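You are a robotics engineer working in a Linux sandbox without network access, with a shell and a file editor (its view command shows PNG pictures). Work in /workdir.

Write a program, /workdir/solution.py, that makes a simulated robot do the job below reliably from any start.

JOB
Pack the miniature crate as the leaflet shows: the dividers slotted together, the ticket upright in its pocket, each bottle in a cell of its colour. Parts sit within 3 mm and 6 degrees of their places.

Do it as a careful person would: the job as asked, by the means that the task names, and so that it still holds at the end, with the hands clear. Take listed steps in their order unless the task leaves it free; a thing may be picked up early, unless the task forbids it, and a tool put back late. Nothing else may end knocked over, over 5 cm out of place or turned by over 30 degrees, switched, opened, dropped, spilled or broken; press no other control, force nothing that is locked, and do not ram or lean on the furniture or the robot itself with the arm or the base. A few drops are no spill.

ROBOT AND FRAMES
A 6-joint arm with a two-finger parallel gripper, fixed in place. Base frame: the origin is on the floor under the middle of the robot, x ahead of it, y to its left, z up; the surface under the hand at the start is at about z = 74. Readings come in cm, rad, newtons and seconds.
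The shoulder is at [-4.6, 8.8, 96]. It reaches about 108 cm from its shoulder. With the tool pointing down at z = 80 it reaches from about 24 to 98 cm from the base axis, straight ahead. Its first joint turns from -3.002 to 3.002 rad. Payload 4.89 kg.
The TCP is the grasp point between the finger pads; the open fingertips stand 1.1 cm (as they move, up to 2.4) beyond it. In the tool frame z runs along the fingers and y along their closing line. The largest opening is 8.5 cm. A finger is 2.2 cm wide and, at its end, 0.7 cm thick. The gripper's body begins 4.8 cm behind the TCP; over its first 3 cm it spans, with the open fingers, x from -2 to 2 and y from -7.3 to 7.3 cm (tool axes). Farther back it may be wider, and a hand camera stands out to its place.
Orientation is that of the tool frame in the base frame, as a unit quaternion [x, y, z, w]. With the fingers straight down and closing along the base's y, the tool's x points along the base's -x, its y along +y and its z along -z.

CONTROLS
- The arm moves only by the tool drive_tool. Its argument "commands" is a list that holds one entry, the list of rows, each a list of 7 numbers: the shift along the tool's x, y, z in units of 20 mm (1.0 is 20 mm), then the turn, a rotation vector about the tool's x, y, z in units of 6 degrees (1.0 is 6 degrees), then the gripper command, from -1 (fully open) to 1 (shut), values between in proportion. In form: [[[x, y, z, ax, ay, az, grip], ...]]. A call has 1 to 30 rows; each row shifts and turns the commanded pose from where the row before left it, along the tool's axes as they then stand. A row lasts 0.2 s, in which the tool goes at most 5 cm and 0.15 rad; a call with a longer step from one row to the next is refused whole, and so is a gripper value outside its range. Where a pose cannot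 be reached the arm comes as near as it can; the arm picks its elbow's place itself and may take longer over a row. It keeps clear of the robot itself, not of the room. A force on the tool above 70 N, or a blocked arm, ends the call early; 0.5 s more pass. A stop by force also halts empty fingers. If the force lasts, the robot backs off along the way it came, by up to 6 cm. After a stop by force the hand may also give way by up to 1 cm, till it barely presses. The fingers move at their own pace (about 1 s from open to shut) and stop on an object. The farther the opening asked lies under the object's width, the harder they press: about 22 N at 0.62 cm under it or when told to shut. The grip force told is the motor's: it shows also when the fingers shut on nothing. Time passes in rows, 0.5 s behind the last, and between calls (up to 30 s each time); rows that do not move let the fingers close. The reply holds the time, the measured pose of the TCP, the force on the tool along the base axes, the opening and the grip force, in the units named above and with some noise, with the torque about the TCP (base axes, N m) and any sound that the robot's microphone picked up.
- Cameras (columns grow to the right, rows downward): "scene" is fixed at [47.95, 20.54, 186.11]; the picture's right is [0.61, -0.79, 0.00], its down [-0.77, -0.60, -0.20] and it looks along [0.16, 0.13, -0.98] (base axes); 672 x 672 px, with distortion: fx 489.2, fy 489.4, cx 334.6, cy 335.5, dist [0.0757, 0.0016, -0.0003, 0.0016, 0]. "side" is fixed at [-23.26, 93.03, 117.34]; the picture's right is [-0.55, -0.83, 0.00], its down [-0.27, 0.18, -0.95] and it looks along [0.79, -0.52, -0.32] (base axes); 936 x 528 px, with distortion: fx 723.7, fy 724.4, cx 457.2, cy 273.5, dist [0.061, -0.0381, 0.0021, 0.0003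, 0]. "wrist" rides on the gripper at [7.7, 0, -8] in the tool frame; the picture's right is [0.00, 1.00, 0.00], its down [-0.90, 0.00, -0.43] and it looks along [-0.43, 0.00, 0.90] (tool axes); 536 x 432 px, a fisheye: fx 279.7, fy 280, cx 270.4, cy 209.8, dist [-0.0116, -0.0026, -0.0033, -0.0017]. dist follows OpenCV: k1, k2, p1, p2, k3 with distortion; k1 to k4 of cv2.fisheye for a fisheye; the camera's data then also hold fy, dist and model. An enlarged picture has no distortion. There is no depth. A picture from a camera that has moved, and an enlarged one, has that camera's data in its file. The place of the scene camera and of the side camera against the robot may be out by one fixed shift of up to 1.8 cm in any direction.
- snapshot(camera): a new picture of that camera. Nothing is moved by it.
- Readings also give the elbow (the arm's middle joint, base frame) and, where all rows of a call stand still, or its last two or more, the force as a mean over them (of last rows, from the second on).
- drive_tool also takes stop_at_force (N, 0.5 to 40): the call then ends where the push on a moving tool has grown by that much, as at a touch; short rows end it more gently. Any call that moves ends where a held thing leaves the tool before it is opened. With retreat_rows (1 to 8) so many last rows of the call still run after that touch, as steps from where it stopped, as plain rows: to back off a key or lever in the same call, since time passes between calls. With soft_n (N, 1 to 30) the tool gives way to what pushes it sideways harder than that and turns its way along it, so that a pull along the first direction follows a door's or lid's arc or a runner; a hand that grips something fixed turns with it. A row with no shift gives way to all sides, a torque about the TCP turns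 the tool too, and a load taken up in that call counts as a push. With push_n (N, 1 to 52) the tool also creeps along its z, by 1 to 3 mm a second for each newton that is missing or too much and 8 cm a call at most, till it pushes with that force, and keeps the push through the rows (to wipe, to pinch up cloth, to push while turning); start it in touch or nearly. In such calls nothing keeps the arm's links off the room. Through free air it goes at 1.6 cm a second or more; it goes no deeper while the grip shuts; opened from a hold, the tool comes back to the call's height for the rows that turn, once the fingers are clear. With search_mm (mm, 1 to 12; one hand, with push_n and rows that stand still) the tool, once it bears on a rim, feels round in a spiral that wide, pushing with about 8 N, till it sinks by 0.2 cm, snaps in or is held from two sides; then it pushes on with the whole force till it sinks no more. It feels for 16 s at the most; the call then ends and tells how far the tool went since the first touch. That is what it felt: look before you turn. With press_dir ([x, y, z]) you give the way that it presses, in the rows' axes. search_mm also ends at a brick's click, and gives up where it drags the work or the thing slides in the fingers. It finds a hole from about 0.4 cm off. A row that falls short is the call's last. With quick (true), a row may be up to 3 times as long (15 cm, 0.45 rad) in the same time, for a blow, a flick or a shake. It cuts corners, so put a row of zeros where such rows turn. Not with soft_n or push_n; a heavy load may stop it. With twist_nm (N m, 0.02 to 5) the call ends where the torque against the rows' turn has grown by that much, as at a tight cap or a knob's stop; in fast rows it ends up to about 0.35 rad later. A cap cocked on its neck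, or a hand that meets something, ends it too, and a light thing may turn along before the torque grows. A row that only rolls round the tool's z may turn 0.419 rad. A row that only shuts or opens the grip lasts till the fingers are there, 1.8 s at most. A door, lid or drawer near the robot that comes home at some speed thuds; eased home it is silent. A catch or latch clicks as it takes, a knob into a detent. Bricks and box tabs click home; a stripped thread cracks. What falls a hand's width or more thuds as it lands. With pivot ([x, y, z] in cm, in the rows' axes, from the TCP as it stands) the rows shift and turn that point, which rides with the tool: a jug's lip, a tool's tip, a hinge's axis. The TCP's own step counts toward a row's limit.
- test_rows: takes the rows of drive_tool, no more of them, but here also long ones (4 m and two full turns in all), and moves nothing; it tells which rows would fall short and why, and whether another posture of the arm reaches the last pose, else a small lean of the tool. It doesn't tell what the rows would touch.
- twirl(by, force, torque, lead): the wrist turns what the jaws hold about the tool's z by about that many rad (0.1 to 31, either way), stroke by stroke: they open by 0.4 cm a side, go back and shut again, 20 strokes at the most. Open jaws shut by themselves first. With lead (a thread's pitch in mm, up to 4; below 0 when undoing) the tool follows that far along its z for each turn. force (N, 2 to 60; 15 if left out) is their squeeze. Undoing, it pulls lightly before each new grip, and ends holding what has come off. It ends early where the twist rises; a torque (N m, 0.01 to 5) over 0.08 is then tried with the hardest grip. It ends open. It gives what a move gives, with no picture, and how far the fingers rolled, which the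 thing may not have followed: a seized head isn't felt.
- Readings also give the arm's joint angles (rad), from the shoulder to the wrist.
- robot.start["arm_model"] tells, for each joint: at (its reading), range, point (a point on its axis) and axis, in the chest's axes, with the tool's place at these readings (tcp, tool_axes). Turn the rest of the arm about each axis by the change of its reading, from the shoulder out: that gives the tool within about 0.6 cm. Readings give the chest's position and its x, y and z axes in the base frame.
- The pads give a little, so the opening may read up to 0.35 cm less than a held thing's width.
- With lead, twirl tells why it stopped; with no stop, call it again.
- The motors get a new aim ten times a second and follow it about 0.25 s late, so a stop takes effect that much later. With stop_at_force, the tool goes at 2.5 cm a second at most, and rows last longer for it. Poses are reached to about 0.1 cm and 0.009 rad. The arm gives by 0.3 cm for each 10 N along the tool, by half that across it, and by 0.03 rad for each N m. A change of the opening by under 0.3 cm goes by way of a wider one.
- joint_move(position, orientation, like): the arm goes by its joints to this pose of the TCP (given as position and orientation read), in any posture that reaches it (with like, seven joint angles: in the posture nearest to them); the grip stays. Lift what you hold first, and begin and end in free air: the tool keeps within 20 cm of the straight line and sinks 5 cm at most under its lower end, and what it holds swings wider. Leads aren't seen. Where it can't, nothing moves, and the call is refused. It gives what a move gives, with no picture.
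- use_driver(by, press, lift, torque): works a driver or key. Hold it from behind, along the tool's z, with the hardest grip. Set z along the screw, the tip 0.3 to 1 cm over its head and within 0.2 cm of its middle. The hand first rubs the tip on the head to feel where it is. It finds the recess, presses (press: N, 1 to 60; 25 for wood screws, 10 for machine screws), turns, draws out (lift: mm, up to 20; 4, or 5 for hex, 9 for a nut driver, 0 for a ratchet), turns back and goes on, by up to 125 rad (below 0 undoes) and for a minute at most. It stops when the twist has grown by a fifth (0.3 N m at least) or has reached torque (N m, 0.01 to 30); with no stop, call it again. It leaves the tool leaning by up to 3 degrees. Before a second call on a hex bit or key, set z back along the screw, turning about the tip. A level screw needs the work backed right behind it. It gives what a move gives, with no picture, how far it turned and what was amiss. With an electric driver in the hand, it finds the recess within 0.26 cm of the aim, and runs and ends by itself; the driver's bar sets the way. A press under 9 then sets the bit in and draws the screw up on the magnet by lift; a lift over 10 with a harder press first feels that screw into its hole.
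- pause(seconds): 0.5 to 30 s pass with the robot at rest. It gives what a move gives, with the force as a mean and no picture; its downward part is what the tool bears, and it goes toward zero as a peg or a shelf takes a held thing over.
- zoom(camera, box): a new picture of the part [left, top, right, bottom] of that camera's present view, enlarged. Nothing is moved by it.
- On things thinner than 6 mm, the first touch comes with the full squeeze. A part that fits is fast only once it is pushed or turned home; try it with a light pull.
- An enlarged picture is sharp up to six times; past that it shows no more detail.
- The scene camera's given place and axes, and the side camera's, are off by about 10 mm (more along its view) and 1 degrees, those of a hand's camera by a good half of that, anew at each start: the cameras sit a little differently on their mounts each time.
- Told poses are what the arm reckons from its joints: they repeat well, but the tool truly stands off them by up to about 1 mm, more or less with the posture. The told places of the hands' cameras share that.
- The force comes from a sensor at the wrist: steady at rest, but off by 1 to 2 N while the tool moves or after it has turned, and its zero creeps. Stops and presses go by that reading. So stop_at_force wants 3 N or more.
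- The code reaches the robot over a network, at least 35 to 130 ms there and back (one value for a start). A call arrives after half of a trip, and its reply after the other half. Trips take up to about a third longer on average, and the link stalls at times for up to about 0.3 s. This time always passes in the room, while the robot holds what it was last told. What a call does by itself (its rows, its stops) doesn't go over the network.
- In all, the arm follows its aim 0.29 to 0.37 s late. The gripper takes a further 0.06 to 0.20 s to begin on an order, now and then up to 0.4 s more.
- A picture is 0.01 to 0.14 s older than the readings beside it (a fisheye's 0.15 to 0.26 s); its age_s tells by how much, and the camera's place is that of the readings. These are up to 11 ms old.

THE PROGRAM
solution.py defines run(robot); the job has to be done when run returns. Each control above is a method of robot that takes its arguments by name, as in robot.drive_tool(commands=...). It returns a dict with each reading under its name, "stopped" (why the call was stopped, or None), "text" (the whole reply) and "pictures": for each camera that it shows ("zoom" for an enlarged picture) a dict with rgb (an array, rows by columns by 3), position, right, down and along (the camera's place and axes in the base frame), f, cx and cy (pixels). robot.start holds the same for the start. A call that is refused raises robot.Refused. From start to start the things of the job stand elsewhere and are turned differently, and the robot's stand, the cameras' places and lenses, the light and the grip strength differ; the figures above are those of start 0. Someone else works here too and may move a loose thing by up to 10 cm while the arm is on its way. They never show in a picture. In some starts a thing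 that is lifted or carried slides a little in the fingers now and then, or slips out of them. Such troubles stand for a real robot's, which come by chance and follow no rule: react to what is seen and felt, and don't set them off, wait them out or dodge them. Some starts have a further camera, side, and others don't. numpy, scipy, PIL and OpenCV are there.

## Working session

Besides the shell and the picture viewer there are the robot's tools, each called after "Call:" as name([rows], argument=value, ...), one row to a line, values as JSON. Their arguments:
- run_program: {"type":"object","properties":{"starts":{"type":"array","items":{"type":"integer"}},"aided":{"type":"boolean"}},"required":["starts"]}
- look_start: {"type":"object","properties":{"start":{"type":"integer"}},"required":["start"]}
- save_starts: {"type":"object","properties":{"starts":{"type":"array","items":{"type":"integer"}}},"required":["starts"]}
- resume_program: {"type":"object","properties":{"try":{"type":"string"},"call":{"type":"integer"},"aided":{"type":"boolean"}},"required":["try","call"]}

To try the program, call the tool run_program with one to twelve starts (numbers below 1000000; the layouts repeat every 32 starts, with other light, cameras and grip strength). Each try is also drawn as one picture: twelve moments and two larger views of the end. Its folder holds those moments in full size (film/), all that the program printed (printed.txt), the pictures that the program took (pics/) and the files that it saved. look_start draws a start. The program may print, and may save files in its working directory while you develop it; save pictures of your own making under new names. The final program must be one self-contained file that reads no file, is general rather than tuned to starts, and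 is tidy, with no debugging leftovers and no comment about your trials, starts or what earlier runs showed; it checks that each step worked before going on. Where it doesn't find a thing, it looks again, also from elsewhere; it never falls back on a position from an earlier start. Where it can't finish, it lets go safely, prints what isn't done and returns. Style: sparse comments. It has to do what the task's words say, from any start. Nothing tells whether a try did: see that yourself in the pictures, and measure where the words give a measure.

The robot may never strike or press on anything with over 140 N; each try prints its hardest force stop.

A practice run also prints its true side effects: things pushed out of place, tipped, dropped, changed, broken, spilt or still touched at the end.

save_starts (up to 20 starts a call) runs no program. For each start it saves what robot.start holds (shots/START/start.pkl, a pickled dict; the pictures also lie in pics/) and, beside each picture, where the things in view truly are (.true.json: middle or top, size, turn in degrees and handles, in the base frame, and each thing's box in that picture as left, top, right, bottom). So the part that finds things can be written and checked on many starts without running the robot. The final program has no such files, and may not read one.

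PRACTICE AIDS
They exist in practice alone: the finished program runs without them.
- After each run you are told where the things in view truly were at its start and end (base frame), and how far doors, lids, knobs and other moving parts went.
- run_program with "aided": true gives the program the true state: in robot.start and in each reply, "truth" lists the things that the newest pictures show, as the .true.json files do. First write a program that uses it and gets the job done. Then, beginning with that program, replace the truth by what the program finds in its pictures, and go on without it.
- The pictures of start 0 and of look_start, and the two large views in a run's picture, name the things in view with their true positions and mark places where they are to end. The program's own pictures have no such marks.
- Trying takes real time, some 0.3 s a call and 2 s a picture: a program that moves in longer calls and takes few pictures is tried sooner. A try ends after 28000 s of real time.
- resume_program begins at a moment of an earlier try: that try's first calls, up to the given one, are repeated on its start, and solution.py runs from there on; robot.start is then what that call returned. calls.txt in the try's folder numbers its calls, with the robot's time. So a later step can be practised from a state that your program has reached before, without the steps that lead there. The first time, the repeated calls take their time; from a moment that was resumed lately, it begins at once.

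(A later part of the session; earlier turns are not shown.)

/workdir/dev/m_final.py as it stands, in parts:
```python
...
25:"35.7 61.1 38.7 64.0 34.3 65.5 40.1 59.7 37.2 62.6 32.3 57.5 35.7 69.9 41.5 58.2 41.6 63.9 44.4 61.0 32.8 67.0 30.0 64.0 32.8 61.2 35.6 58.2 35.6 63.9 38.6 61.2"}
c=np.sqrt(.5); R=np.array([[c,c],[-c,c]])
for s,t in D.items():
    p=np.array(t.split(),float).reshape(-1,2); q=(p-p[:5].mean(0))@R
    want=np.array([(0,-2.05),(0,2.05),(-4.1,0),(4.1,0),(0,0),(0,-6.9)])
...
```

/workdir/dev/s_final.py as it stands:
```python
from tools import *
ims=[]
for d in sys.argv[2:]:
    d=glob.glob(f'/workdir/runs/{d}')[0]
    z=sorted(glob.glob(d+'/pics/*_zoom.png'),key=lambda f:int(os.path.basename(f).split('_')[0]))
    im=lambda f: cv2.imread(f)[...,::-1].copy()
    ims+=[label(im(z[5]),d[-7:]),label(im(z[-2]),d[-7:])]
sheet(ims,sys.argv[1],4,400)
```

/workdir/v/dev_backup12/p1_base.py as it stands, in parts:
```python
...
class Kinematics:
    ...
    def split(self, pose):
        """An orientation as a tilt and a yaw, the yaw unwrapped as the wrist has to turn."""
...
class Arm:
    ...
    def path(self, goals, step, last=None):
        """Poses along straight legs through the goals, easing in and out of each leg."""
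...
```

Call:
run_program(starts=[58,51,62,48,59,53])

```text
start 58: the program ran to its end; ended at 699 s after 378 calls; force stops 0; side effects: none; picture: runs/053_start58/film.png
truly, at the start (base frame, cm): long divider middle [37.5, 80.2, 77.6], turned -34.0 degrees; long divider middle [39.8, 83.5, 77.6], turned -34.0 degrees; short divider middle [30.8, 70.3, 77.6], turned -34.0 degrees; short divider middle [33.0, 73.6, 77.6], turned -34.0 degrees; short divider middle [35.3, 76.9, 77.6], turned -34.0 degrees; batch ticket middle [28.6, 67.0, 77.9], turned -34.0 degrees; round red miniature middle [64.8, 25.9, 78.9], turned -143.0 degrees; round blue miniature middle [71.7, 43.6, 78.9], turned 107.0 degrees; round white miniature middle [41.6, 40.6, 78.9], turned 132.0 degrees; round red miniature middle [91.9, 65.3, 78.9], turned -18.0 degrees; round blue miniature middle [60.4, 52.7, 78.9], turned -46.0 degrees; round white miniature middle [81.3, 33.1, 78.9], turned -27.0 degrees; round red miniature middle [66.6, 35.0, 78.9], turned -106.0 degrees; round blue miniature middle [93.4, 47.6, 78.9], turned -45.0 degrees; round white miniature middle [62.5, 76.7, 78.9], turned -170.0 degrees; round red miniature middle [68.6, 69.0, 78.9], turned 103.0 degrees
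truly, at the end (base frame, cm): long divider middle [49.9, 61.0, 77.4], turned -45.0 degrees; long divider middle [52.8, 64.0, 77.4], turned -45.0 degrees; short divider middle [48.5, 65.4, 77.4], turned -135.0 degrees; short divider middle [54.3, 59.6, 77.4], turned -135.0 degrees; short divider middle [51.3, 62.5, 77.4], turned -135.0 degrees; batch ticket middle [46.4, 57.6, 78.7], turned -45.0 degrees; round red miniature middle [52.8, 61.1, 79.3], turned -113.0 degrees; round blue miniature middle [47.0, 66.9, 79.3], turned 167.0 degrees; round white miniature middle [49.9, 64.0, 79.3], turned 132.0 degrees; round red miniature middle [47.0, 61.1, 79.3], turned 12.0 degrees; round blue miniature middle [52.8, 66.8, 79.3], turned -76.0 degrees; round white miniature middle [52.7, 55.2, 79.3], turned 3.0 degrees; round red miniature middle [58.5, 61.0, 79.3], turned -91.0 degrees; round blue miniature middle [49.8, 58.2, 79.3], turned 1.0 degrees; round white miniature middle [55.7, 63.9, 79.3], turned 160.0 degrees; round red miniature middle [49.8, 69.9, 79.3], turned 118.0 degrees
The crate is packed.

start 51: the program ran to its end; ended at 700 s after 394 calls; force stops 0; side effects: none; picture: runs/053_start51/film.png
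truly, at the start (base frame, cm): long divider middle [42.8, 80.5, 77.6], turned -33.0 degrees; long divider middle [45.0, 83.9, 77.6], turned -33.0 degrees; short divider middle [36.3, 70.4, 77.6], turned -33.0 degrees; short divider middle [38.5, 73.8, 77.6], turned -33.0 degrees; short divider middle [40.6, 77.2, 77.6], turned -33.0 degrees; batch ticket middle [34.2, 67.1, 77.9], turned -33.0 degrees; round red miniature middle [96.6, 53.7, 78.9], turned 92.0 degrees; round blue miniature middle [70.4, 43.9, 78.9], turned -32.0 degrees; round white miniature middle [62.4, 66.4, 78.9], turned -24.0 degrees; round red miniature middle [83.2, 42.4, 78.9], turned -46.0 degrees; round blue miniature middle [66.0, 71.0, 78.9], turned -49.0 degrees; round white miniature middle [51.0, 34.5, 78.9], turned 149.0 degrees; round red miniature middle [72.5, 53.0, 78.9], turned 179.0 degrees; round blue miniature middle [73.1, 37.0, 78.9], turned -121.0 degrees; round white miniature middle [47.1, 40.4, 78.9], turned -110.0 degrees; round red miniature middle [83.3, 26.4, 78.9], turned 127.0 degrees
truly, at the end (base frame, cm): long divider middle [53.4, 57.5, 77.4], turned -45.0 degrees; long divider middle [56.2, 60.4, 77.4], turned -45.0 degrees; short divider middle [51.9, 61.9, 77.4], turned -135.0 degrees; short divider middle [57.7, 56.1, 77.4], turned -135.0 degrees; short divider middle [54.8, 59.0, 77.4], turned -135.0 degrees; batch ticket middle [49.9, 54.1, 78.7], turned -44.0 degrees; round red miniature middle [56.2, 57.4, 79.3], turned 137.0 degrees; round blue miniature middle [50.5, 63.2, 79.3], turned 13.0 degrees; round white miniature middle [59.2, 60.4, 79.3], turned -24.0 degrees; round red miniature middle [62.1, 57.4, 79.3], turned -31.0 degrees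; round blue miniature middle [56.2, 63.2, 79.3], turned -79.0 degrees; round white miniature middle [47.6, 60.5, 79.3], turned 149.0 degrees; round red miniature middle [53.3, 66.2, 79.3], turned -166.0 degrees; round blue miniature middle [59.2, 54.7, 79.3], turned -106.0 degrees; round white miniature middle [53.5, 60.4, 79.3], turned -110.0 degrees; round red miniature middle [50.4, 57.4, 79.3], turned -144.0 degrees
The crate is packed.

start 62: the program ran to its end; ended at 736 s after 394 calls; force stops 0; side effects: none; picture: runs/053_start62/film.png
truly, at the start (base frame, cm): long divider middle [31.2, 81.9, 77.6], turned -60.0 degrees; long divider middle [34.7, 83.9, 77.6], turned -60.0 degrees; short divider middle [20.8, 76.0, 77.6], turned -60.0 degrees; short divider middle [24.3, 77.9, 77.6], turned -60.0 degrees; short divider middle [27.7, 79.9, 77.6], turned -60.0 degrees; batch ticket middle [17.4, 74.0, 77.9], turned -60.0 degrees; round red miniature middle [90.4, 59.0, 78.9], turned 17.0 degrees; round blue miniature middle [67.6, 70.7, 78.9], turned 166.0 degrees; round white miniature middle [78.6, 37.0, 78.9], turned -80.0 degrees; round red miniature middle [43.8, 41.9, 78.9], turned 136.0 degrees; round blue miniature middle [58.3, 74.9, 78.9], turned -51.0 degrees; round white miniature middle [68.7, 39.0, 78.9], turned -28.0 degrees; round red miniature middle [50.5, 38.4, 78.9], turned 126.0 degrees; round blue miniature middle [64.1, 34.7, 78.9], turned 2.0 degrees; round white miniature middle [43.7, 51.1, 78.9], turned -77.0 degrees; round red miniature middle [82.1, 55.3, 78.9], turned 127.0 degrees
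truly, at the end (base frame, cm): long divider middle [46.4, 64.7, 77.4], turned -45.0 degrees; long divider middle [49.2, 67.5, 77.4], turned -45.0 degrees; short divider middle [44.9, 69.0, 77.4], turned -135.0 degrees; short divider middle [50.7, 63.2, 77.4], turned -135.0 degrees; short divider middle [47.8, 66.1, 77.4], turned -136.0 degrees; batch ticket middle [42.9, 61.2, 78.7], turned -47.0 degrees; round red miniature middle [43.5, 64.6, 79.3], turned 32.0 degrees; round blue miniature middle [43.4, 70.4, 79.3], turned 166.0 degrees; round white miniature middle [40.7, 67.6, 79.3], turned -95.0 degrees; round red miniature middle [46.4, 73.3, 79.3], turned 150.0 degrees; round blue miniature middle [49.2, 70.4, 79.3], turned -51.0 degrees; round white miniature middle [49.3, 58.8, 79.3], turned -45.0 degrees; round red miniature middle [55.0, 64.6, 79.3], turned 141.0 degrees; round blue miniature middle [46.2, 61.8, 79.3], turned -43.0 degrees; round white miniature middle [52.0, 67.5, 79.3], turned -77.0 degrees; round red miniature middle [49.2, 64.7, 79.3], turned 112.0 degrees
Trying again: it slipped out of the fingers.
The crate is packed.

start 48: the program ran to its end; ended at 712 s after 382 calls; force stops 0; side effects: none; picture: runs/053_start48/film.png
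truly, at the start (base frame, cm): long divider middle [29.8, 86.7, 77.6], turned -45.0 degrees; long divider middle [32.6, 89.6, 77.6], turned -45.0 degrees; short divider middle [21.3, 78.2, 77.6], turned -45.0 degrees; short divider middle [24.2, 81.1, 77.6], turned -45.0 degrees; short divider middle [27.0, 83.9, 77.6], turned -45.0 degrees; batch ticket middle [18.6, 75.5, 77.9], turned -45.0 degrees; round red miniature middle [51.6, 41.5, 78.9], turned -20.0 degrees; round blue miniature middle [75.2, 43.0, 78.9], turned 92.0 degrees; round white miniature middle [85.6, 35.6, 78.9], turned 63.0 degrees; round red miniature middle [42.3, 28.7, 78.9], turned 88.0 degrees; round blue miniature middle [65.8, 37.4, 78.9], turned 57.0 degrees; round white miniature middle [69.3, 53.3, 78.9], turned 170.0 degrees; round red miniature middle [36.4, 42.7, 78.9], turned -50.0 degrees; round blue miniature middle [65.0, 45.7, 78.9], turned 39.0 degrees; round white miniature middle [57.8, 50.3, 78.9], turned -2.0 degrees; round red miniature middle [50.5, 23.0, 78.9], turned -36.0 degrees
truly, at the end (base frame, cm): long divider middle [39.2, 57.7, 77.4], turned -45.0 degrees; long divider middle [42.0, 60.6, 77.4], turned -45.0 degrees; short divider middle [37.7, 62.0, 77.4], turned -135.0 degrees; short divider middle [43.5, 56.2, 77.4], turned -135.0 degrees; short divider middle [40.6, 59.1, 77.4], turned 45.0 degrees; batch ticket middle [35.8, 54.3, 78.7], turned -45.0 degrees; round red miniature middle [47.8, 57.6, 79.3], turned -5.0 degrees; round blue miniature middle [39.1, 54.7, 79.3], turned 77.0 degrees; round white miniature middle [42.0, 51.8, 79.3], turned 48.0 degrees; round red miniature middle [42.0, 57.7, 79.3], turned 118.0 degrees; round blue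 miniature middle [45.0, 54.9, 79.3], turned 87.0 degrees; round white miniature middle [39.1, 60.6, 79.3], turned -168.0 degrees; round red miniature middle [39.1, 66.4, 79.3], turned -35.0 degrees; round blue miniature middle [36.2, 63.5, 79.3], turned 114.0 degrees; round white miniature middle [44.9, 60.7, 79.3], turned 13.0 degrees; round red miniature middle [36.2, 57.6, 79.3], turned -10.0 degrees
The crate is packed.

start 59: the program ran to its end; ended at 662 s after 377 calls; force stops 0; side effects: none; picture: runs/053_start59/film.png
truly, at the start (base frame, cm): long divider middle [38.0, 69.4, 77.6], turned -29.0 degrees; long divider middle [39.9, 72.9, 77.6], turned -29.0 degrees; short divider middle [32.2, 58.8, 77.6], turned -29.0 degrees; short divider middle [34.1, 62.4, 77.6], turned -29.0 degrees; short divider middle [36.1, 65.9, 77.6], turned -29.0 degrees; batch ticket middle [30.3, 55.4, 77.9], turned -29.0 degrees; round red miniature middle [68.9, 35.0, 78.9], turned -177.0 degrees; round blue miniature middle [75.3, 25.1, 78.9], turned -88.0 degrees; round white miniature middle [64.3, 41.0, 78.9], turned -161.0 degrees; round red miniature middle [78.4, 43.4, 78.9], turned -44.0 degrees; round blue miniature middle [60.3, 64.5, 78.9], turned -180.0 degrees; round white miniature middle [81.3, 49.1, 78.9], turned 119.0 degrees; round red miniature middle [56.5, 32.0, 78.9], turned 142.0 degrees; round blue miniature middle [84.9, 32.9, 78.9], turned -115.0 degrees; round white miniature middle [69.4, 57.7, 78.9], turned 69.0 degrees; round red miniature middle [99.3, 30.4, 78.9], turned -101.0 degrees
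truly, at the end (base frame, cm): long divider middle [53.3, 50.5, 77.4], turned -46.0 degrees; long divider middle [56.3, 53.4, 77.4], turned -46.0 degrees; short divider middle [51.9, 54.9, 77.4], turned 44.0 degrees; short divider middle [57.7, 49.1, 77.4], turned -136.0 degrees; short divider middle [54.8, 52.0, 77.4], turned -136.0 degrees; batch ticket middle [49.9, 47.2, 78.7], turned -47.0 degrees; round red miniature middle [62.0, 50.4, 79.3], turned -161.0 degrees; round blue miniature middle [59.1, 47.6, 79.3], turned -58.0 degrees; round white miniature middle [59.2, 53.3, 79.3], turned -146.0 degrees; round red miniature middle [56.1, 50.5, 79.3], turned -29.0 degrees; round blue miniature middle [56.3, 56.4, 79.3], turned -180.0 degrees; round white miniature middle [47.5, 53.5, 79.3], turned 134.0 degrees; round red miniature middle [53.6, 59.3, 79.3], turned 157.0 degrees; round blue miniature middle [53.4, 47.7, 79.3], turned -100.0 degrees; round white miniature middle [53.3, 53.5, 79.3], turned 69.0 degrees; round red miniature middle [50.4, 50.5, 79.3], turned -56.0 degrees
The crate is packed.

start 53: the program ran to its end; ended at 677 s after 382 calls; force stops 0; side effects: none; picture: runs/053_start53/film.png
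truly, at the start (base frame, cm): long divider middle [38.7, 72.0, 77.6], turned -50.0 degrees; long divider middle [41.8, 74.6, 77.6], turned -50.0 degrees; short divider middle [29.5, 64.3, 77.6], turned -50.0 degrees; short divider middle [32.6, 66.9, 77.6], turned -50.0 degrees; short divider middle [35.6, 69.4, 77.6], turned -50.0 degrees; batch ticket middle [26.5, 61.8, 77.9], turned -50.0 degrees; round red miniature middle [88.2, 34.2, 78.9], turned -28.0 degrees; round blue miniature middle [76.1, 33.4, 78.9], turned 164.0 degrees; round white miniature middle [66.2, 40.6, 78.9], turned 151.0 degrees; round red miniature middle [87.9, 46.1, 78.9], turned -168.0 degrees; round blue miniature middle [46.4, 28.4, 78.9], turned -118.0 degrees; round white miniature middle [83.1, 30.5, 78.9], turned 49.0 degrees; round red miniature middle [67.0, 30.3, 78.9], turned -7.0 degrees; round blue miniature middle [79.4, 48.7, 78.9], turned -109.0 degrees; round white miniature middle [84.6, 52.9, 78.9], turned -66.0 degrees; round red miniature middle [96.5, 24.5, 78.9], turned 142.0 degrees
truly, at the end (base frame, cm): long divider middle [53.5, 50.5, 77.4], turned -45.0 degrees; long divider middle [56.4, 53.4, 77.4], turned -45.0 degrees; short divider middle [52.1, 54.8, 77.4], turned -135.0 degrees; short divider middle [57.8, 49.1, 77.4], turned -135.0 degrees; short divider middle [54.9, 52.0, 77.4], turned -135.0 degrees; batch ticket middle [49.9, 47.0, 78.7], turned -45.0 degrees; round red miniature middle [56.4, 50.4, 79.3], turned 1.0 degrees; round blue miniature middle [53.5, 47.6, 79.3], turned 149.0 degrees; round white miniature middle [59.3, 53.4, 79.3], turned 166.0 degrees; round red miniature middle [62.1, 50.4, 79.3], turned 176.0 degrees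; round blue miniature middle [50.5, 56.2, 79.3], turned -73.0 degrees; round white miniature middle [47.7, 53.3, 79.3], turned 79.0 degrees; round red miniature middle [53.5, 59.1, 79.3], turned 23.0 degrees; round blue miniature middle [59.3, 47.4, 79.3], turned -94.0 degrees; round white miniature middle [53.4, 53.4, 79.3], turned -80.0 degrees; round red miniature middle [50.5, 50.5, 79.3], turned 157.0 degrees
The crate is packed.
```

```bash
cd /workdir; md5sum solution.py v/final_2.py; ls runs | tail -7
```

```text
9c69be8e5a7e6ece65616ffa0e883e48  solution.py
9c69be8e5a7e6ece65616ffa0e883e48  v/final_2.py
052_start26
053_start48
053_start51
053_start53
053_start58
053_start59
053_start62
```

Call:
run_program(starts=[192,203,60,194,207,197])

```text
start 192: the program ran to its end; ended at 696 s after 390 calls; force stops 0; side effects: none; picture: runs/054_start192/film.png
truly, at the start (base frame, cm): long divider middle [41.2, 72.3, 77.6], turned -21.0 degrees; long divider middle [42.6, 76.1, 77.6], turned -21.0 degrees; short divider middle [37.0, 61.1, 77.6], turned -21.0 degrees; short divider middle [38.4, 64.8, 77.6], turned -21.0 degrees; short divider middle [39.8, 68.6, 77.6], turned -21.0 degrees; batch ticket middle [35.7, 57.4, 77.9], turned -21.0 degrees; round red miniature middle [89.4, 32.8, 78.9], turned 159.0 degrees; round blue miniature middle [73.4, 51.8, 78.9], turned -11.0 degrees; round white miniature middle [78.9, 29.4, 78.9], turned -180.0 degrees; round red miniature middle [78.5, 43.3, 78.9], turned 129.0 degrees; round blue miniature middle [55.0, 28.8, 78.9], turned 65.0 degrees; round white miniature middle [84.3, 45.5, 78.9], turned 46.0 degrees; round red miniature middle [60.2, 15.7, 78.9], turned -170.0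 degrees; round blue miniature middle [80.5, 17.8, 78.9], turned -119.0 degrees; round white miniature middle [68.2, 31.3, 78.9], turned 4.0 degrees; round red miniature middle [100.3, 43.3, 78.9], turned 10.0 degrees
truly, at the end (base frame, cm): long divider middle [53.3, 50.5, 77.4], turned -45.0 degrees; long divider middle [56.2, 53.4, 77.4], turned -45.0 degrees; short divider middle [51.9, 54.9, 77.4], turned 45.0 degrees; short divider middle [57.8, 49.1, 77.4], turned 45.0 degrees; short divider middle [54.8, 52.0, 77.4], turned 45.0 degrees; batch ticket middle [49.8, 47.0, 78.7], turned -45.0 degrees; round red miniature middle [56.1, 50.6, 79.3], turned 159.0 degrees; round blue miniature middle [50.3, 56.4, 79.3], turned 49.0 degrees; round white miniature middle [56.3, 44.8, 79.3], turned -165.0 degrees; round red miniature middle [53.3, 59.2, 79.3], turned 144.0 degrees; round blue miniature middle [59.1, 47.7, 79.3], turned 80.0 degrees; round white miniature middle [47.6, 53.4, 79.3], turned 46.0 degrees; round red miniature middle [62.0, 50.6, 79.3], turned -140.0 degrees; round blue miniature middle [53.3, 47.7, 79.3], turned -88.0 degrees; round white miniature middle [53.3, 53.3, 79.3], turned 19.0 degrees; round red miniature middle [50.4, 50.6, 79.3], turned 70.0 degrees
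Trying again: the red bottle is not where it was.
The crate is packed.

start 203: the program ran to its end; ended at 717 s after 399 calls; force stops 0; side effects: none; picture: runs/054_start203/film.png
truly, at the start (base frame, cm): long divider middle [25.5, 75.7, 77.6], turned -35.0 degrees; long divider middle [27.8, 78.9, 77.6], turned -35.0 degrees; short divider middle [18.6, 65.9, 77.6], turned -35.0 degrees; short divider middle [20.9, 69.1, 77.6], turned -35.0 degrees; short divider middle [23.2, 72.4, 77.6], turned -35.0 degrees; batch ticket middle [16.4, 62.7, 77.9], turned -35.0 degrees; round red miniature middle [62.2, 19.6, 78.9], turned -17.0 degrees; round blue miniature middle [71.3, 22.1, 78.9], turned 15.0 degrees; round white miniature middle [94.3, 52.5, 78.9], turned 84.0 degrees; round red miniature middle [51.1, 73.3, 78.9], turned -116.0 degrees; round blue miniature middle [55.4, 38.4, 78.9], turned 8.0 degrees; round white miniature middle [80.8, 35.3, 78.9], turned 104.0 degrees; round red miniature middle [56.6, 68.6, 78.9], turned 122.0 degrees; round blue miniature middle [69.1, 35.1, 78.9], turned 153.0 degrees; round white miniature middle [70.8, 54.5, 78.9], turned 68.0 degrees; round red miniature middle [37.9, 38.8, 78.9], turned -108.0 degrees
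truly, at the end (base frame, cm): long divider middle [46.3, 57.5, 77.4], turned -45.0 degrees; long divider middle [49.2, 60.4, 77.4], turned -45.0 degrees; short divider middle [44.9, 61.9, 77.4], turned -135.0 degrees; short divider middle [50.6, 56.1, 77.4], turned -135.0 degrees; short divider middle [47.7, 59.0, 77.4], turned -135.0 degrees; batch ticket middle [42.8, 54.1, 78.7], turned -45.0 degrees; round red miniature middle [43.4, 57.6, 79.3], turned 88.0 degrees; round blue miniature middle [46.2, 54.6, 79.3], turned 60.0 degrees; round white miniature middle [40.5, 60.6, 79.3], turned 99.0 degrees; round red miniature middle [55.1, 57.5, 79.3], turned -116.0 degrees; round blue miniature middle [49.3, 63.3, 79.3], turned 24.0 degrees; round white miniature middle [49.1, 51.5, 79.3], turned 164.0 degrees; round red miniature middle [46.2, 66.3, 79.3], turned 122.0 degrees; round blue miniature middle [43.5, 63.4, 79.3], turned 138.0 degrees; round white miniature middle [46.3, 60.4, 79.3], turned 98.0 degrees; round red miniature middle [49.3, 57.5, 79.3], turned -93.0 degrees
The crate is packed.

start 60: the program ran to its end; ended at 683 s after 391 calls; force stops 0; side effects: none; picture: runs/054_start60/film.png
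truly, at the start (base frame, cm): long divider middle [70.2, 32.5, 77.6], turned -90.0 degrees; long divider middle [74.2, 32.5, 77.6], turned -90.0 degrees; short divider middle [58.2, 32.5, 77.6], turned -90.0 degrees; short divider middle [62.2, 32.5, 77.6], turned -90.0 degrees; short divider middle [66.2, 32.5, 77.6], turned -90.0 degrees; batch ticket middle [54.3, 32.4, 77.9], turned -90.0 degrees; round red miniature middle [68.8, -27.6, 78.9], turned 13.0 degrees; round blue miniature middle [78.1, -8.2, 78.9], turned -9.0 degrees; round white miniature middle [89.5, -27.8, 78.9], turned -45.0 degrees; round red miniature middle [74.0, -17.2, 78.9], turned 77.0 degrees; round blue miniature middle [78.2, -1.7, 78.9], turned -27.0 degrees; round white miniature middle [72.1, -10.2, 78.9], turned -95.0 degrees; round red miniature middle [51.6, -36.0, 78.9], turned 35.0 degrees; round blue miniature middle [44.9, -33.6, 78.9], turned 173.0 degrees; round white miniature middle [46.0, 3.5, 78.9], turned -166.0 degrees; round red miniature middle [46.7, -8.1, 78.9], turned 147.0 degrees
truly, at the end (base frame, cm): long divider middle [58.5, 3.0, 77.4], turned -91.0 degrees; long divider middle [62.6, 2.9, 77.4], turned -91.0 degrees; short divider middle [60.6, 7.0, 77.4], turned 179.0 degrees; short divider middle [60.5, -1.1, 77.4], turned 180.0 degrees; short divider middle [60.5, 3.0, 77.4], turned 179.0 degrees; batch ticket middle [53.6, 3.0, 78.7], turned -91.0 degrees; round red miniature middle [60.6, 1.0, 79.3], turned 43.0 degrees; round blue miniature middle [60.6, -3.1, 79.3], turned -9.0 degrees; round white miniature middle [56.5, -3.2, 79.3], turned -75.0 degrees; round red miniature middle [64.6, -3.3, 79.3], turned 92.0 degrees; round blue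 miniature middle [60.7, 8.9, 79.3], turned 34.0 degrees; round white miniature middle [60.5, 5.0, 79.3], turned -95.0 degrees; round red miniature middle [56.4, 5.1, 79.3], turned 65.0 degrees; round blue miniature middle [56.4, 0.8, 79.3], turned 173.0 degrees; round white miniature middle [64.6, 0.8, 79.3], turned -166.0 degrees; round red miniature middle [64.7, 9.1, 79.3], turned 177.0 degrees
The crate is packed.

start 194: the program ran to its end; ended at 815 s after 453 calls; force stops 0; side effects: none; picture: runs/054_start194/film.png
truly, at the start (base frame, cm): long divider middle [33.8, 87.7, 77.6], turned -62.0 degrees; long divider middle [37.3, 89.6, 77.6], turned -62.0 degrees; short divider middle [23.2, 82.1, 77.6], turned -62.0 degrees; short divider middle [26.7, 84.0, 77.6], turned -62.0 degrees; short divider middle [30.2, 85.9, 77.6], turned -62.0 degrees; batch ticket middle [19.7, 80.3, 77.9], turned -62.0 degrees; round red miniature middle [51.3, 28.7, 78.9], turned 7.0 degrees; round blue miniature middle [63.4, 66.9, 78.9], turned 99.0 degrees; round white miniature middle [48.9, 75.2, 78.9], turned 33.0 degrees; round red miniature middle [52.5, 43.4, 78.9], turned 115.0 degrees; round blue miniature middle [39.9, 48.8, 78.9], turned -105.0 degrees; round white miniature middle [77.4, 48.2, 78.9], turned 4.0 degrees; round red miniature middle [64.1, 28.8, 78.9], turned -10.0 degrees; round blue miniature middle [54.4, 58.7, 78.9], turned -86.0 degrees; round white miniature middle [70.5, 52.6, 78.9], turned 62.0 degrees; round red miniature middle [64.8, 57.4, 78.9], turned 124.0 degrees
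truly, at the end (base frame, cm): long divider middle [39.2, 64.7, 77.4], turned -45.0 degrees; long divider middle [42.1, 67.5, 77.4], turned -45.0 degrees; short divider middle [37.7, 69.0, 77.4], turned -135.0 degrees; short divider middle [43.5, 63.2, 77.4], turned -135.0 degrees; short divider middle [40.6, 66.1, 77.4], turned -135.0 degrees; batch ticket middle [35.8, 61.2, 78.7], turned -46.0 degrees; round red miniature middle [42.1, 64.7, 79.3], turned 37.0 degrees; round blue miniature middle [39.2, 61.7, 79.3], turned 65.0 degrees; round white miniature middle [45.1, 67.5, 79.3], turned 33.0 degrees; round red miniature middle [39.1, 73.4, 79.3], turned 145.0 degrees; round blue miniature middle [36.3, 70.5, 79.3], turned -45.0 degrees; round white miniature middle [42.0, 58.9, 79.3], turned 19.0 degrees; round red miniature middle [36.3, 64.7, 79.3], turned 5.0 degrees; round blue miniature middle [42.2, 70.5, 79.3], turned -71.0 degrees; round white miniature middle [39.2, 67.5, 79.3], turned 77.0 degrees; round red miniature middle [47.8, 64.7, 79.3], turned 143.0 degrees
Trying again: it slipped out of the fingers.
Trying again: the blue bottle is not where it was.
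Trying again: it slipped out of the fingers.
Trying again: it slipped out of the fingers.
Trying again: it slipped out of the fingers.
Trying again: it slipped out of the fingers.
The crate is packed.

start 207: the program ran to its end; ended at 679 s after 381 calls; force stops 0; side effects: none; picture: runs/054_start207/film.png
truly, at the start (base frame, cm): long divider middle [26.2, 80.7, 77.6], turned -52.0 degrees; long divider middle [29.3, 83.2, 77.6], turned -52.0 degrees; short divider middle [16.8, 73.3, 77.6], turned -52.0 degrees; short divider middle [19.9, 75.7, 77.6], turned -52.0 degrees; short divider middle [23.0, 78.2, 77.6], turned -52.0 degrees; batch ticket middle [13.7, 70.8, 77.9], turned -52.0 degrees; round red miniature middle [47.7, 68.9, 78.9], turned -163.0 degrees; round blue miniature middle [56.2, 64.4, 78.9], turned 105.0 degrees; round white miniature middle [64.1, 38.0, 78.9], turned 142.0 degrees; round red miniature middle [29.0, 46.4, 78.9], turned 62.0 degrees; round blue miniature middle [64.2, 48.3, 78.9], turned -72.0 degrees; round white miniature middle [75.9, 54.6, 78.9], turned -176.0 degrees; round red miniature middle [89.0, 41.0, 78.9], turned -152.0 degrees; round blue miniature middle [56.4, 40.4, 78.9], turned 131.0 degrees; round white miniature middle [53.8, 46.9, 78.9], turned 170.0 degrees; round red miniature middle [60.7, 24.2, 78.9], turned -99.0 degrees
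truly, at the end (base frame, cm): long divider middle [39.2, 57.5, 77.4], turned -45.0 degrees; long divider middle [42.1, 60.4, 77.4], turned -45.0 degrees; short divider middle [37.8, 61.9, 77.4], turned -135.0 degrees; short divider middle [43.6, 56.1, 77.4], turned -135.0 degrees; short divider middle [40.7, 59.0, 77.4], turned -135.0 degrees; batch ticket middle [35.8, 54.1, 78.7], turned -46.0 degrees; round red miniature middle [39.2, 66.3, 79.3], turned -163.0 degrees; round blue miniature middle [36.4, 63.3, 79.3], turned 60.0 degrees; round white miniature middle [33.5, 60.4, 79.3], turned 142.0 degrees; round red miniature middle [47.9, 57.6, 79.3], turned 62.0 degrees; round blue miniature middle [39.3, 54.5, 79.3], turned -88.0 degrees; round white miniature middle [42.3, 51.7, 79.3], turned 154.0 degrees; round red miniature middle [36.3, 57.5, 79.3], turned -122.0 degrees; round blue miniature middle [45.0, 54.6, 79.3], turned 145.0 degrees; round white miniature middle [45.1, 60.5, 79.3], turned -175.0 degrees; round red miniature middle [42.1, 57.4, 79.3], turned -54.0 degrees
The crate is packed.

start 197: the program ran to its end; ended at 716 s after 380 calls; force stops 0; side effects: none; picture: runs/054_start197/film.png
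truly, at the start (base frame, cm): long divider middle [29.4, 72.3, 77.6], turned -46.0 degrees; long divider middle [32.3, 75.1, 77.6], turned -46.0 degrees; short divider middle [20.7, 64.0, 77.6], turned -46.0 degrees; short divider middle [23.6, 66.8, 77.6], turned -46.0 degrees; short divider middle [26.5, 69.6, 77.6], turned -46.0 degrees; batch ticket middle [17.9, 61.3, 77.9], turned -46.0 degrees; round red miniature middle [61.2, 40.6, 78.9], turned -146.0 degrees; round blue miniature middle [87.7, 51.9, 78.9], turned -109.0 degrees; round white miniature middle [46.8, 39.2, 78.9], turned 14.0 degrees; round red miniature middle [69.2, 59.8, 78.9], turned 127.0 degrees; round blue miniature middle [38.3, 32.2, 78.9], turned -25.0 degrees; round white miniature middle [68.5, 44.3, 78.9], turned 5.0 degrees; round red miniature middle [61.8, 67.4, 78.9], turned 178.0 degrees; round blue miniature middle [78.6, 36.9, 78.9], turned -23.0 degrees; round white miniature middle [44.8, 73.1, 78.9], turned -16.0 degrees; round red miniature middle [60.4, 17.5, 78.9], turned -13.0 degrees
truly, at the end (base frame, cm): long divider middle [49.9, 54.1, 77.4], turned -46.0 degrees; long divider middle [52.8, 56.9, 77.4], turned -45.0 degrees; short divider middle [48.5, 58.4, 77.4], turned -136.0 degrees; short divider middle [54.2, 52.6, 77.4], turned -136.0 degrees; short divider middle [51.3, 55.5, 77.4], turned -136.0 degrees; batch ticket middle [46.4, 50.6, 78.7], turned -45.0 degrees; round red miniature middle [58.7, 54.0, 79.3], turned -131.0 degrees; round blue miniature middle [49.9, 51.1, 79.3], turned -124.0 degrees; round white miniature middle [55.8, 57.0, 79.3], turned 29.0 degrees; round red miniature middle [52.8, 54.0, 79.3], turned 128.0 degrees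; round blue miniature middle [52.9, 59.8, 79.3], turned -9.0 degrees; round white miniature middle [44.1, 56.9, 79.3], turned 35.0 degrees; round red miniature middle [49.9, 62.7, 79.3], turned 178.0 degrees; round blue miniature middle [55.7, 51.1, 79.3], turned -8.0 degrees; round white miniature middle [50.0, 56.9, 79.3], turned -45.0 degrees; round red miniature middle [46.9, 54.1, 79.3], turned 17.0 degrees
The crate is packed.
```

```bash
cd /workdir/dev; python3 - <<'E'
s=open('m_final.py').read()
i=s.index('D={'); j=s.index('c=np.sqrt')
D='''D={
58:"49.9 61.0 52.8 64.0 48.5 65.4 54.3 59.6 51.3 62.5 46.4 57.6 52.8 61.1 47.0 66.9 49.9 64.0 47.0 61.1 52.8 66.8 52.7 55.2 58.5 61.0 49.8 58.2 55.7 63.9 49.8 69.9",
51:"53.4 57.5 56.2 60.4 51.9 61.9 57.7 56.1 54.8 59.0 49.9 54.1 56.2 57.4 50.5 63.2 59.2 60.4 62.1 57.4 56.2 63.2 47.6 60.5 53.3 66.2 59.2 54.7 53.5 60.4 50.4 57.4",
62:"46.4 64.7 49.2 67.5 44.9 69.0 50.7 63.2 47.8 66.1 42.9 61.2 43.5 64.6 43.4 70.4 40.7 67.6 46.4 73.3 49.2 70.4 49.3 58.8 55.0 64.6 46.2 61.8 52.0 67.5 49.2 64.7",
48:"39.2 57.7 42.0 60.6 37.7 62.0 43.5 56.2 40.6 59.1 35.8 54.3 47.8 57.6 39.1 54.7 42.0 51.8 42.0 57.7 45.0 54.9 39.1 60.6 39.1 66.4 36.2 63.5 44.9 60.7 36.2 57.6",
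59:"53.3 50.5 56.3 53.4 51.9 54.9 57.7 49.1 54.8 52.0 49.9 47.2 62.0 50.4 59.1 47.6 59.2 53.3 56.1 50.5 56.3 56.4 47.5 53.5 53.6 59.3 53.4 47.7 53.3 53.5 50.4 50.5",
53:"53.5 50.5 56.4 53.4 52.1 54.8 57.8 49.1 54.9 52.0 49.9 47.0 56.4 50.4 53.5 47.6 59.3 53.4 62.1 50.4 50.5 56.2 47.7 53.3 53.5 59.1 59.3 47.4 53.4 53.4 50.5 50.5",
192:"53.3 50.5 56.2 53.4 51.9 54.9 57.8 49.1 54.8 52.0 49.8 47.0 56.1 50.6 50.3 56.4 56.3 44.8 53.3 59.2 59.1 47.7 47.6 53.4 62.0 50.6 53.3 47.7 53.3 53.3 50.4 50.6",
203:"46.3 57.5 49.2 60.4 44.9 61.9 50.6 56.1 47.7 59.0 42.8 54.1 43.4 57.6 46.2 54.6 40.5 60.6 55.1 57.5 49.3 63.3 49.1 51.5 46.2 66.3 43.5 63.4 46.3 60.4 49.3 57.5",
60:"58.5 3.0 62.6 2.9 60.6 7.0 60.5 -1.1 60.5 3.0 53.6 3.0 60.6 1.0 60.6 -3.1 56.5 -3.2 64.6 -3.3 60.7 8.9 60.5 5.0 56.4 5.1 56.4 0.8 64.6 0.8 64.7 9.1",
194:"39.2 64.7 42.1 67.5 37.7 69.0 43.5 63.2 40.6 66.1 35.8 61.2 42.1 64.7 39.2 61.7 45.1 67.5 39.1 73.4 36.3 70.5 42.0 58.9 36.3 64.7 42.2 70.5 39.2 67.5 47.8 64.7",
207:"39.2 57.5 42.1 60.4 37.8 61.9 43.6 56.1 40.7 59.0 35.8 54.1 39.2 66.3 36.4 63.3 33.5 60.4 47.9 57.6 39.3 54.5 42.3 51.7 36.3 57.5 45.0 54.6 45.1 60.5 42.1 57.4",
197:"49.9 54.1 52.8 56.9 48.5 58.4 54.2 52.6 51.3 55.5 46.4 50.6 58.7 54.0 49.9 51.1 55.8 57.0 52.8 54.0 52.9 59.8 44.1 56.9 49.9 62.7 55.7 51.1 50.0 56.9 46.9 54.1"}
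'''
s=s[:i]+D+s[j:]
s=s.replace("q=(p-p[:5].mean(0))@R","R=np.array([[0,1],[-1,0]]) if s==60 else np.array([[c,c],[-c,c]]); q=(p-p[:5].mean(0))@R")
open('m_final2.py','w').write(s)
s=open('s_final.py').read()
s=s.replace("im(z[5])","im([f for f in z if int(os.path.basename(f).split('_')[0])<int(os.path.basename(sorted(glob.glob(d+'/pics/*_scene.png'))[-1]).split('_')[0])+0 and f>z[4]][0])") if 0 else s
open('s_final.py','w').write(s)
E
python3 m_final2.py; python3 s_final.py endD 053_start58 053_start51 053_start62 053_start48 053_start59 053_start53;  python3 s_final.py endE 054_start192 054_start203 054_start60 054_start194 054_start207 054_start197; cd ../runs; for d in 053_* 054_*; do echo $d $(head -30 $d/calls.txt | awk '{printf "%s", substr($4,1,1)}'); done; cat 054_start194/printed.txt
```

```text
58 dividers 0.6 mm, ticket 0.8 mm, bottles 1.9 mm RBWR BWR. .RBW
51 dividers 0.6 mm, ticket 0.2 mm, bottles 1.5 mm RBWR BWRB WR..
62 dividers 0.7 mm, ticket 0.3 mm, bottles 1.6 mm RBWR B.R. WRBW
48 dividers 0.6 mm, ticket 1.0 mm, bottles 1.4 mm R.WR BWRB .RBW
59 dividers 0.6 mm, ticket 1.0 mm, bottles 2.6 mm RBWR .WRB WRB.
53 dividers 0.8 mm, ticket 1.8 mm, bottles 2.1 mm R.WR BWRB WRB.
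192 dividers 1.0 mm, ticket 1.6 mm, bottles 1.7 mm R..R BWRB WRBW
203 dividers 0.6 mm, ticket 0.6 mm, bottles 2.5 mm RB.R BWR. WRBW
60 dividers 0.8 mm, ticket 0.6 mm, bottles 2.6 mm R.WR BWRB .RBW
194 dividers 0.6 mm, ticket 0.6 mm, bottles 1.4 mm RBWR BWR. .RBW
207 dividers 0.4 mm, ticket 0.0 mm, bottles 1.7 mm R.WR B.RB WRBW
197 dividers 0.6 mm, ticket 0.6 mm, bottles 1.2 mm RBWR .WRB WRB.
053_start48 sdsdzdzdzdzdzdszzzzzszsdzzdzdd
053_start51 sdsdzdzdzdzdzdszzzzzszzzzzdszz
053_start53 sdsdzdzdzdzdzdszzsdzzdzdddddzd
053_start58 sdsdzdzdzdzdzdszzsdzzdzdddddzd
053_start59 sdsdzdzdzdzdzdszzsdzzdzdddddzd
053_start62 sdsdzdzdzdzdzdszzsdzzdzdddddzd
054_start192 sdsdzdzdzdzdzdszsdzzdzdddddzdd
054_start194 sdsdzdzdzdzdzdszzsdzzdzdddddzd
054_start197 sdsdzdzdzdzdzdszzsdzzsdsdzdddd
054_start203 sdsdzdzdzdzdzdszzsdzzdzdddddzd
054_start207 sdsdzdzdzdzdzdszzsdzzdzdddddzd
054_start60 sdsdzdzdzdzdzdszzzzzszsdzzdzdd
Trying again: it slipped out of the fingers.
Trying again: the blue bottle is not where it was.
Trying again: it slipped out of the fingers.
Trying again: it slipped out of the fingers.
Trying again: it slipped out of the fingers.
Trying again: it slipped out of the fingers.
The crate is packed.
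```

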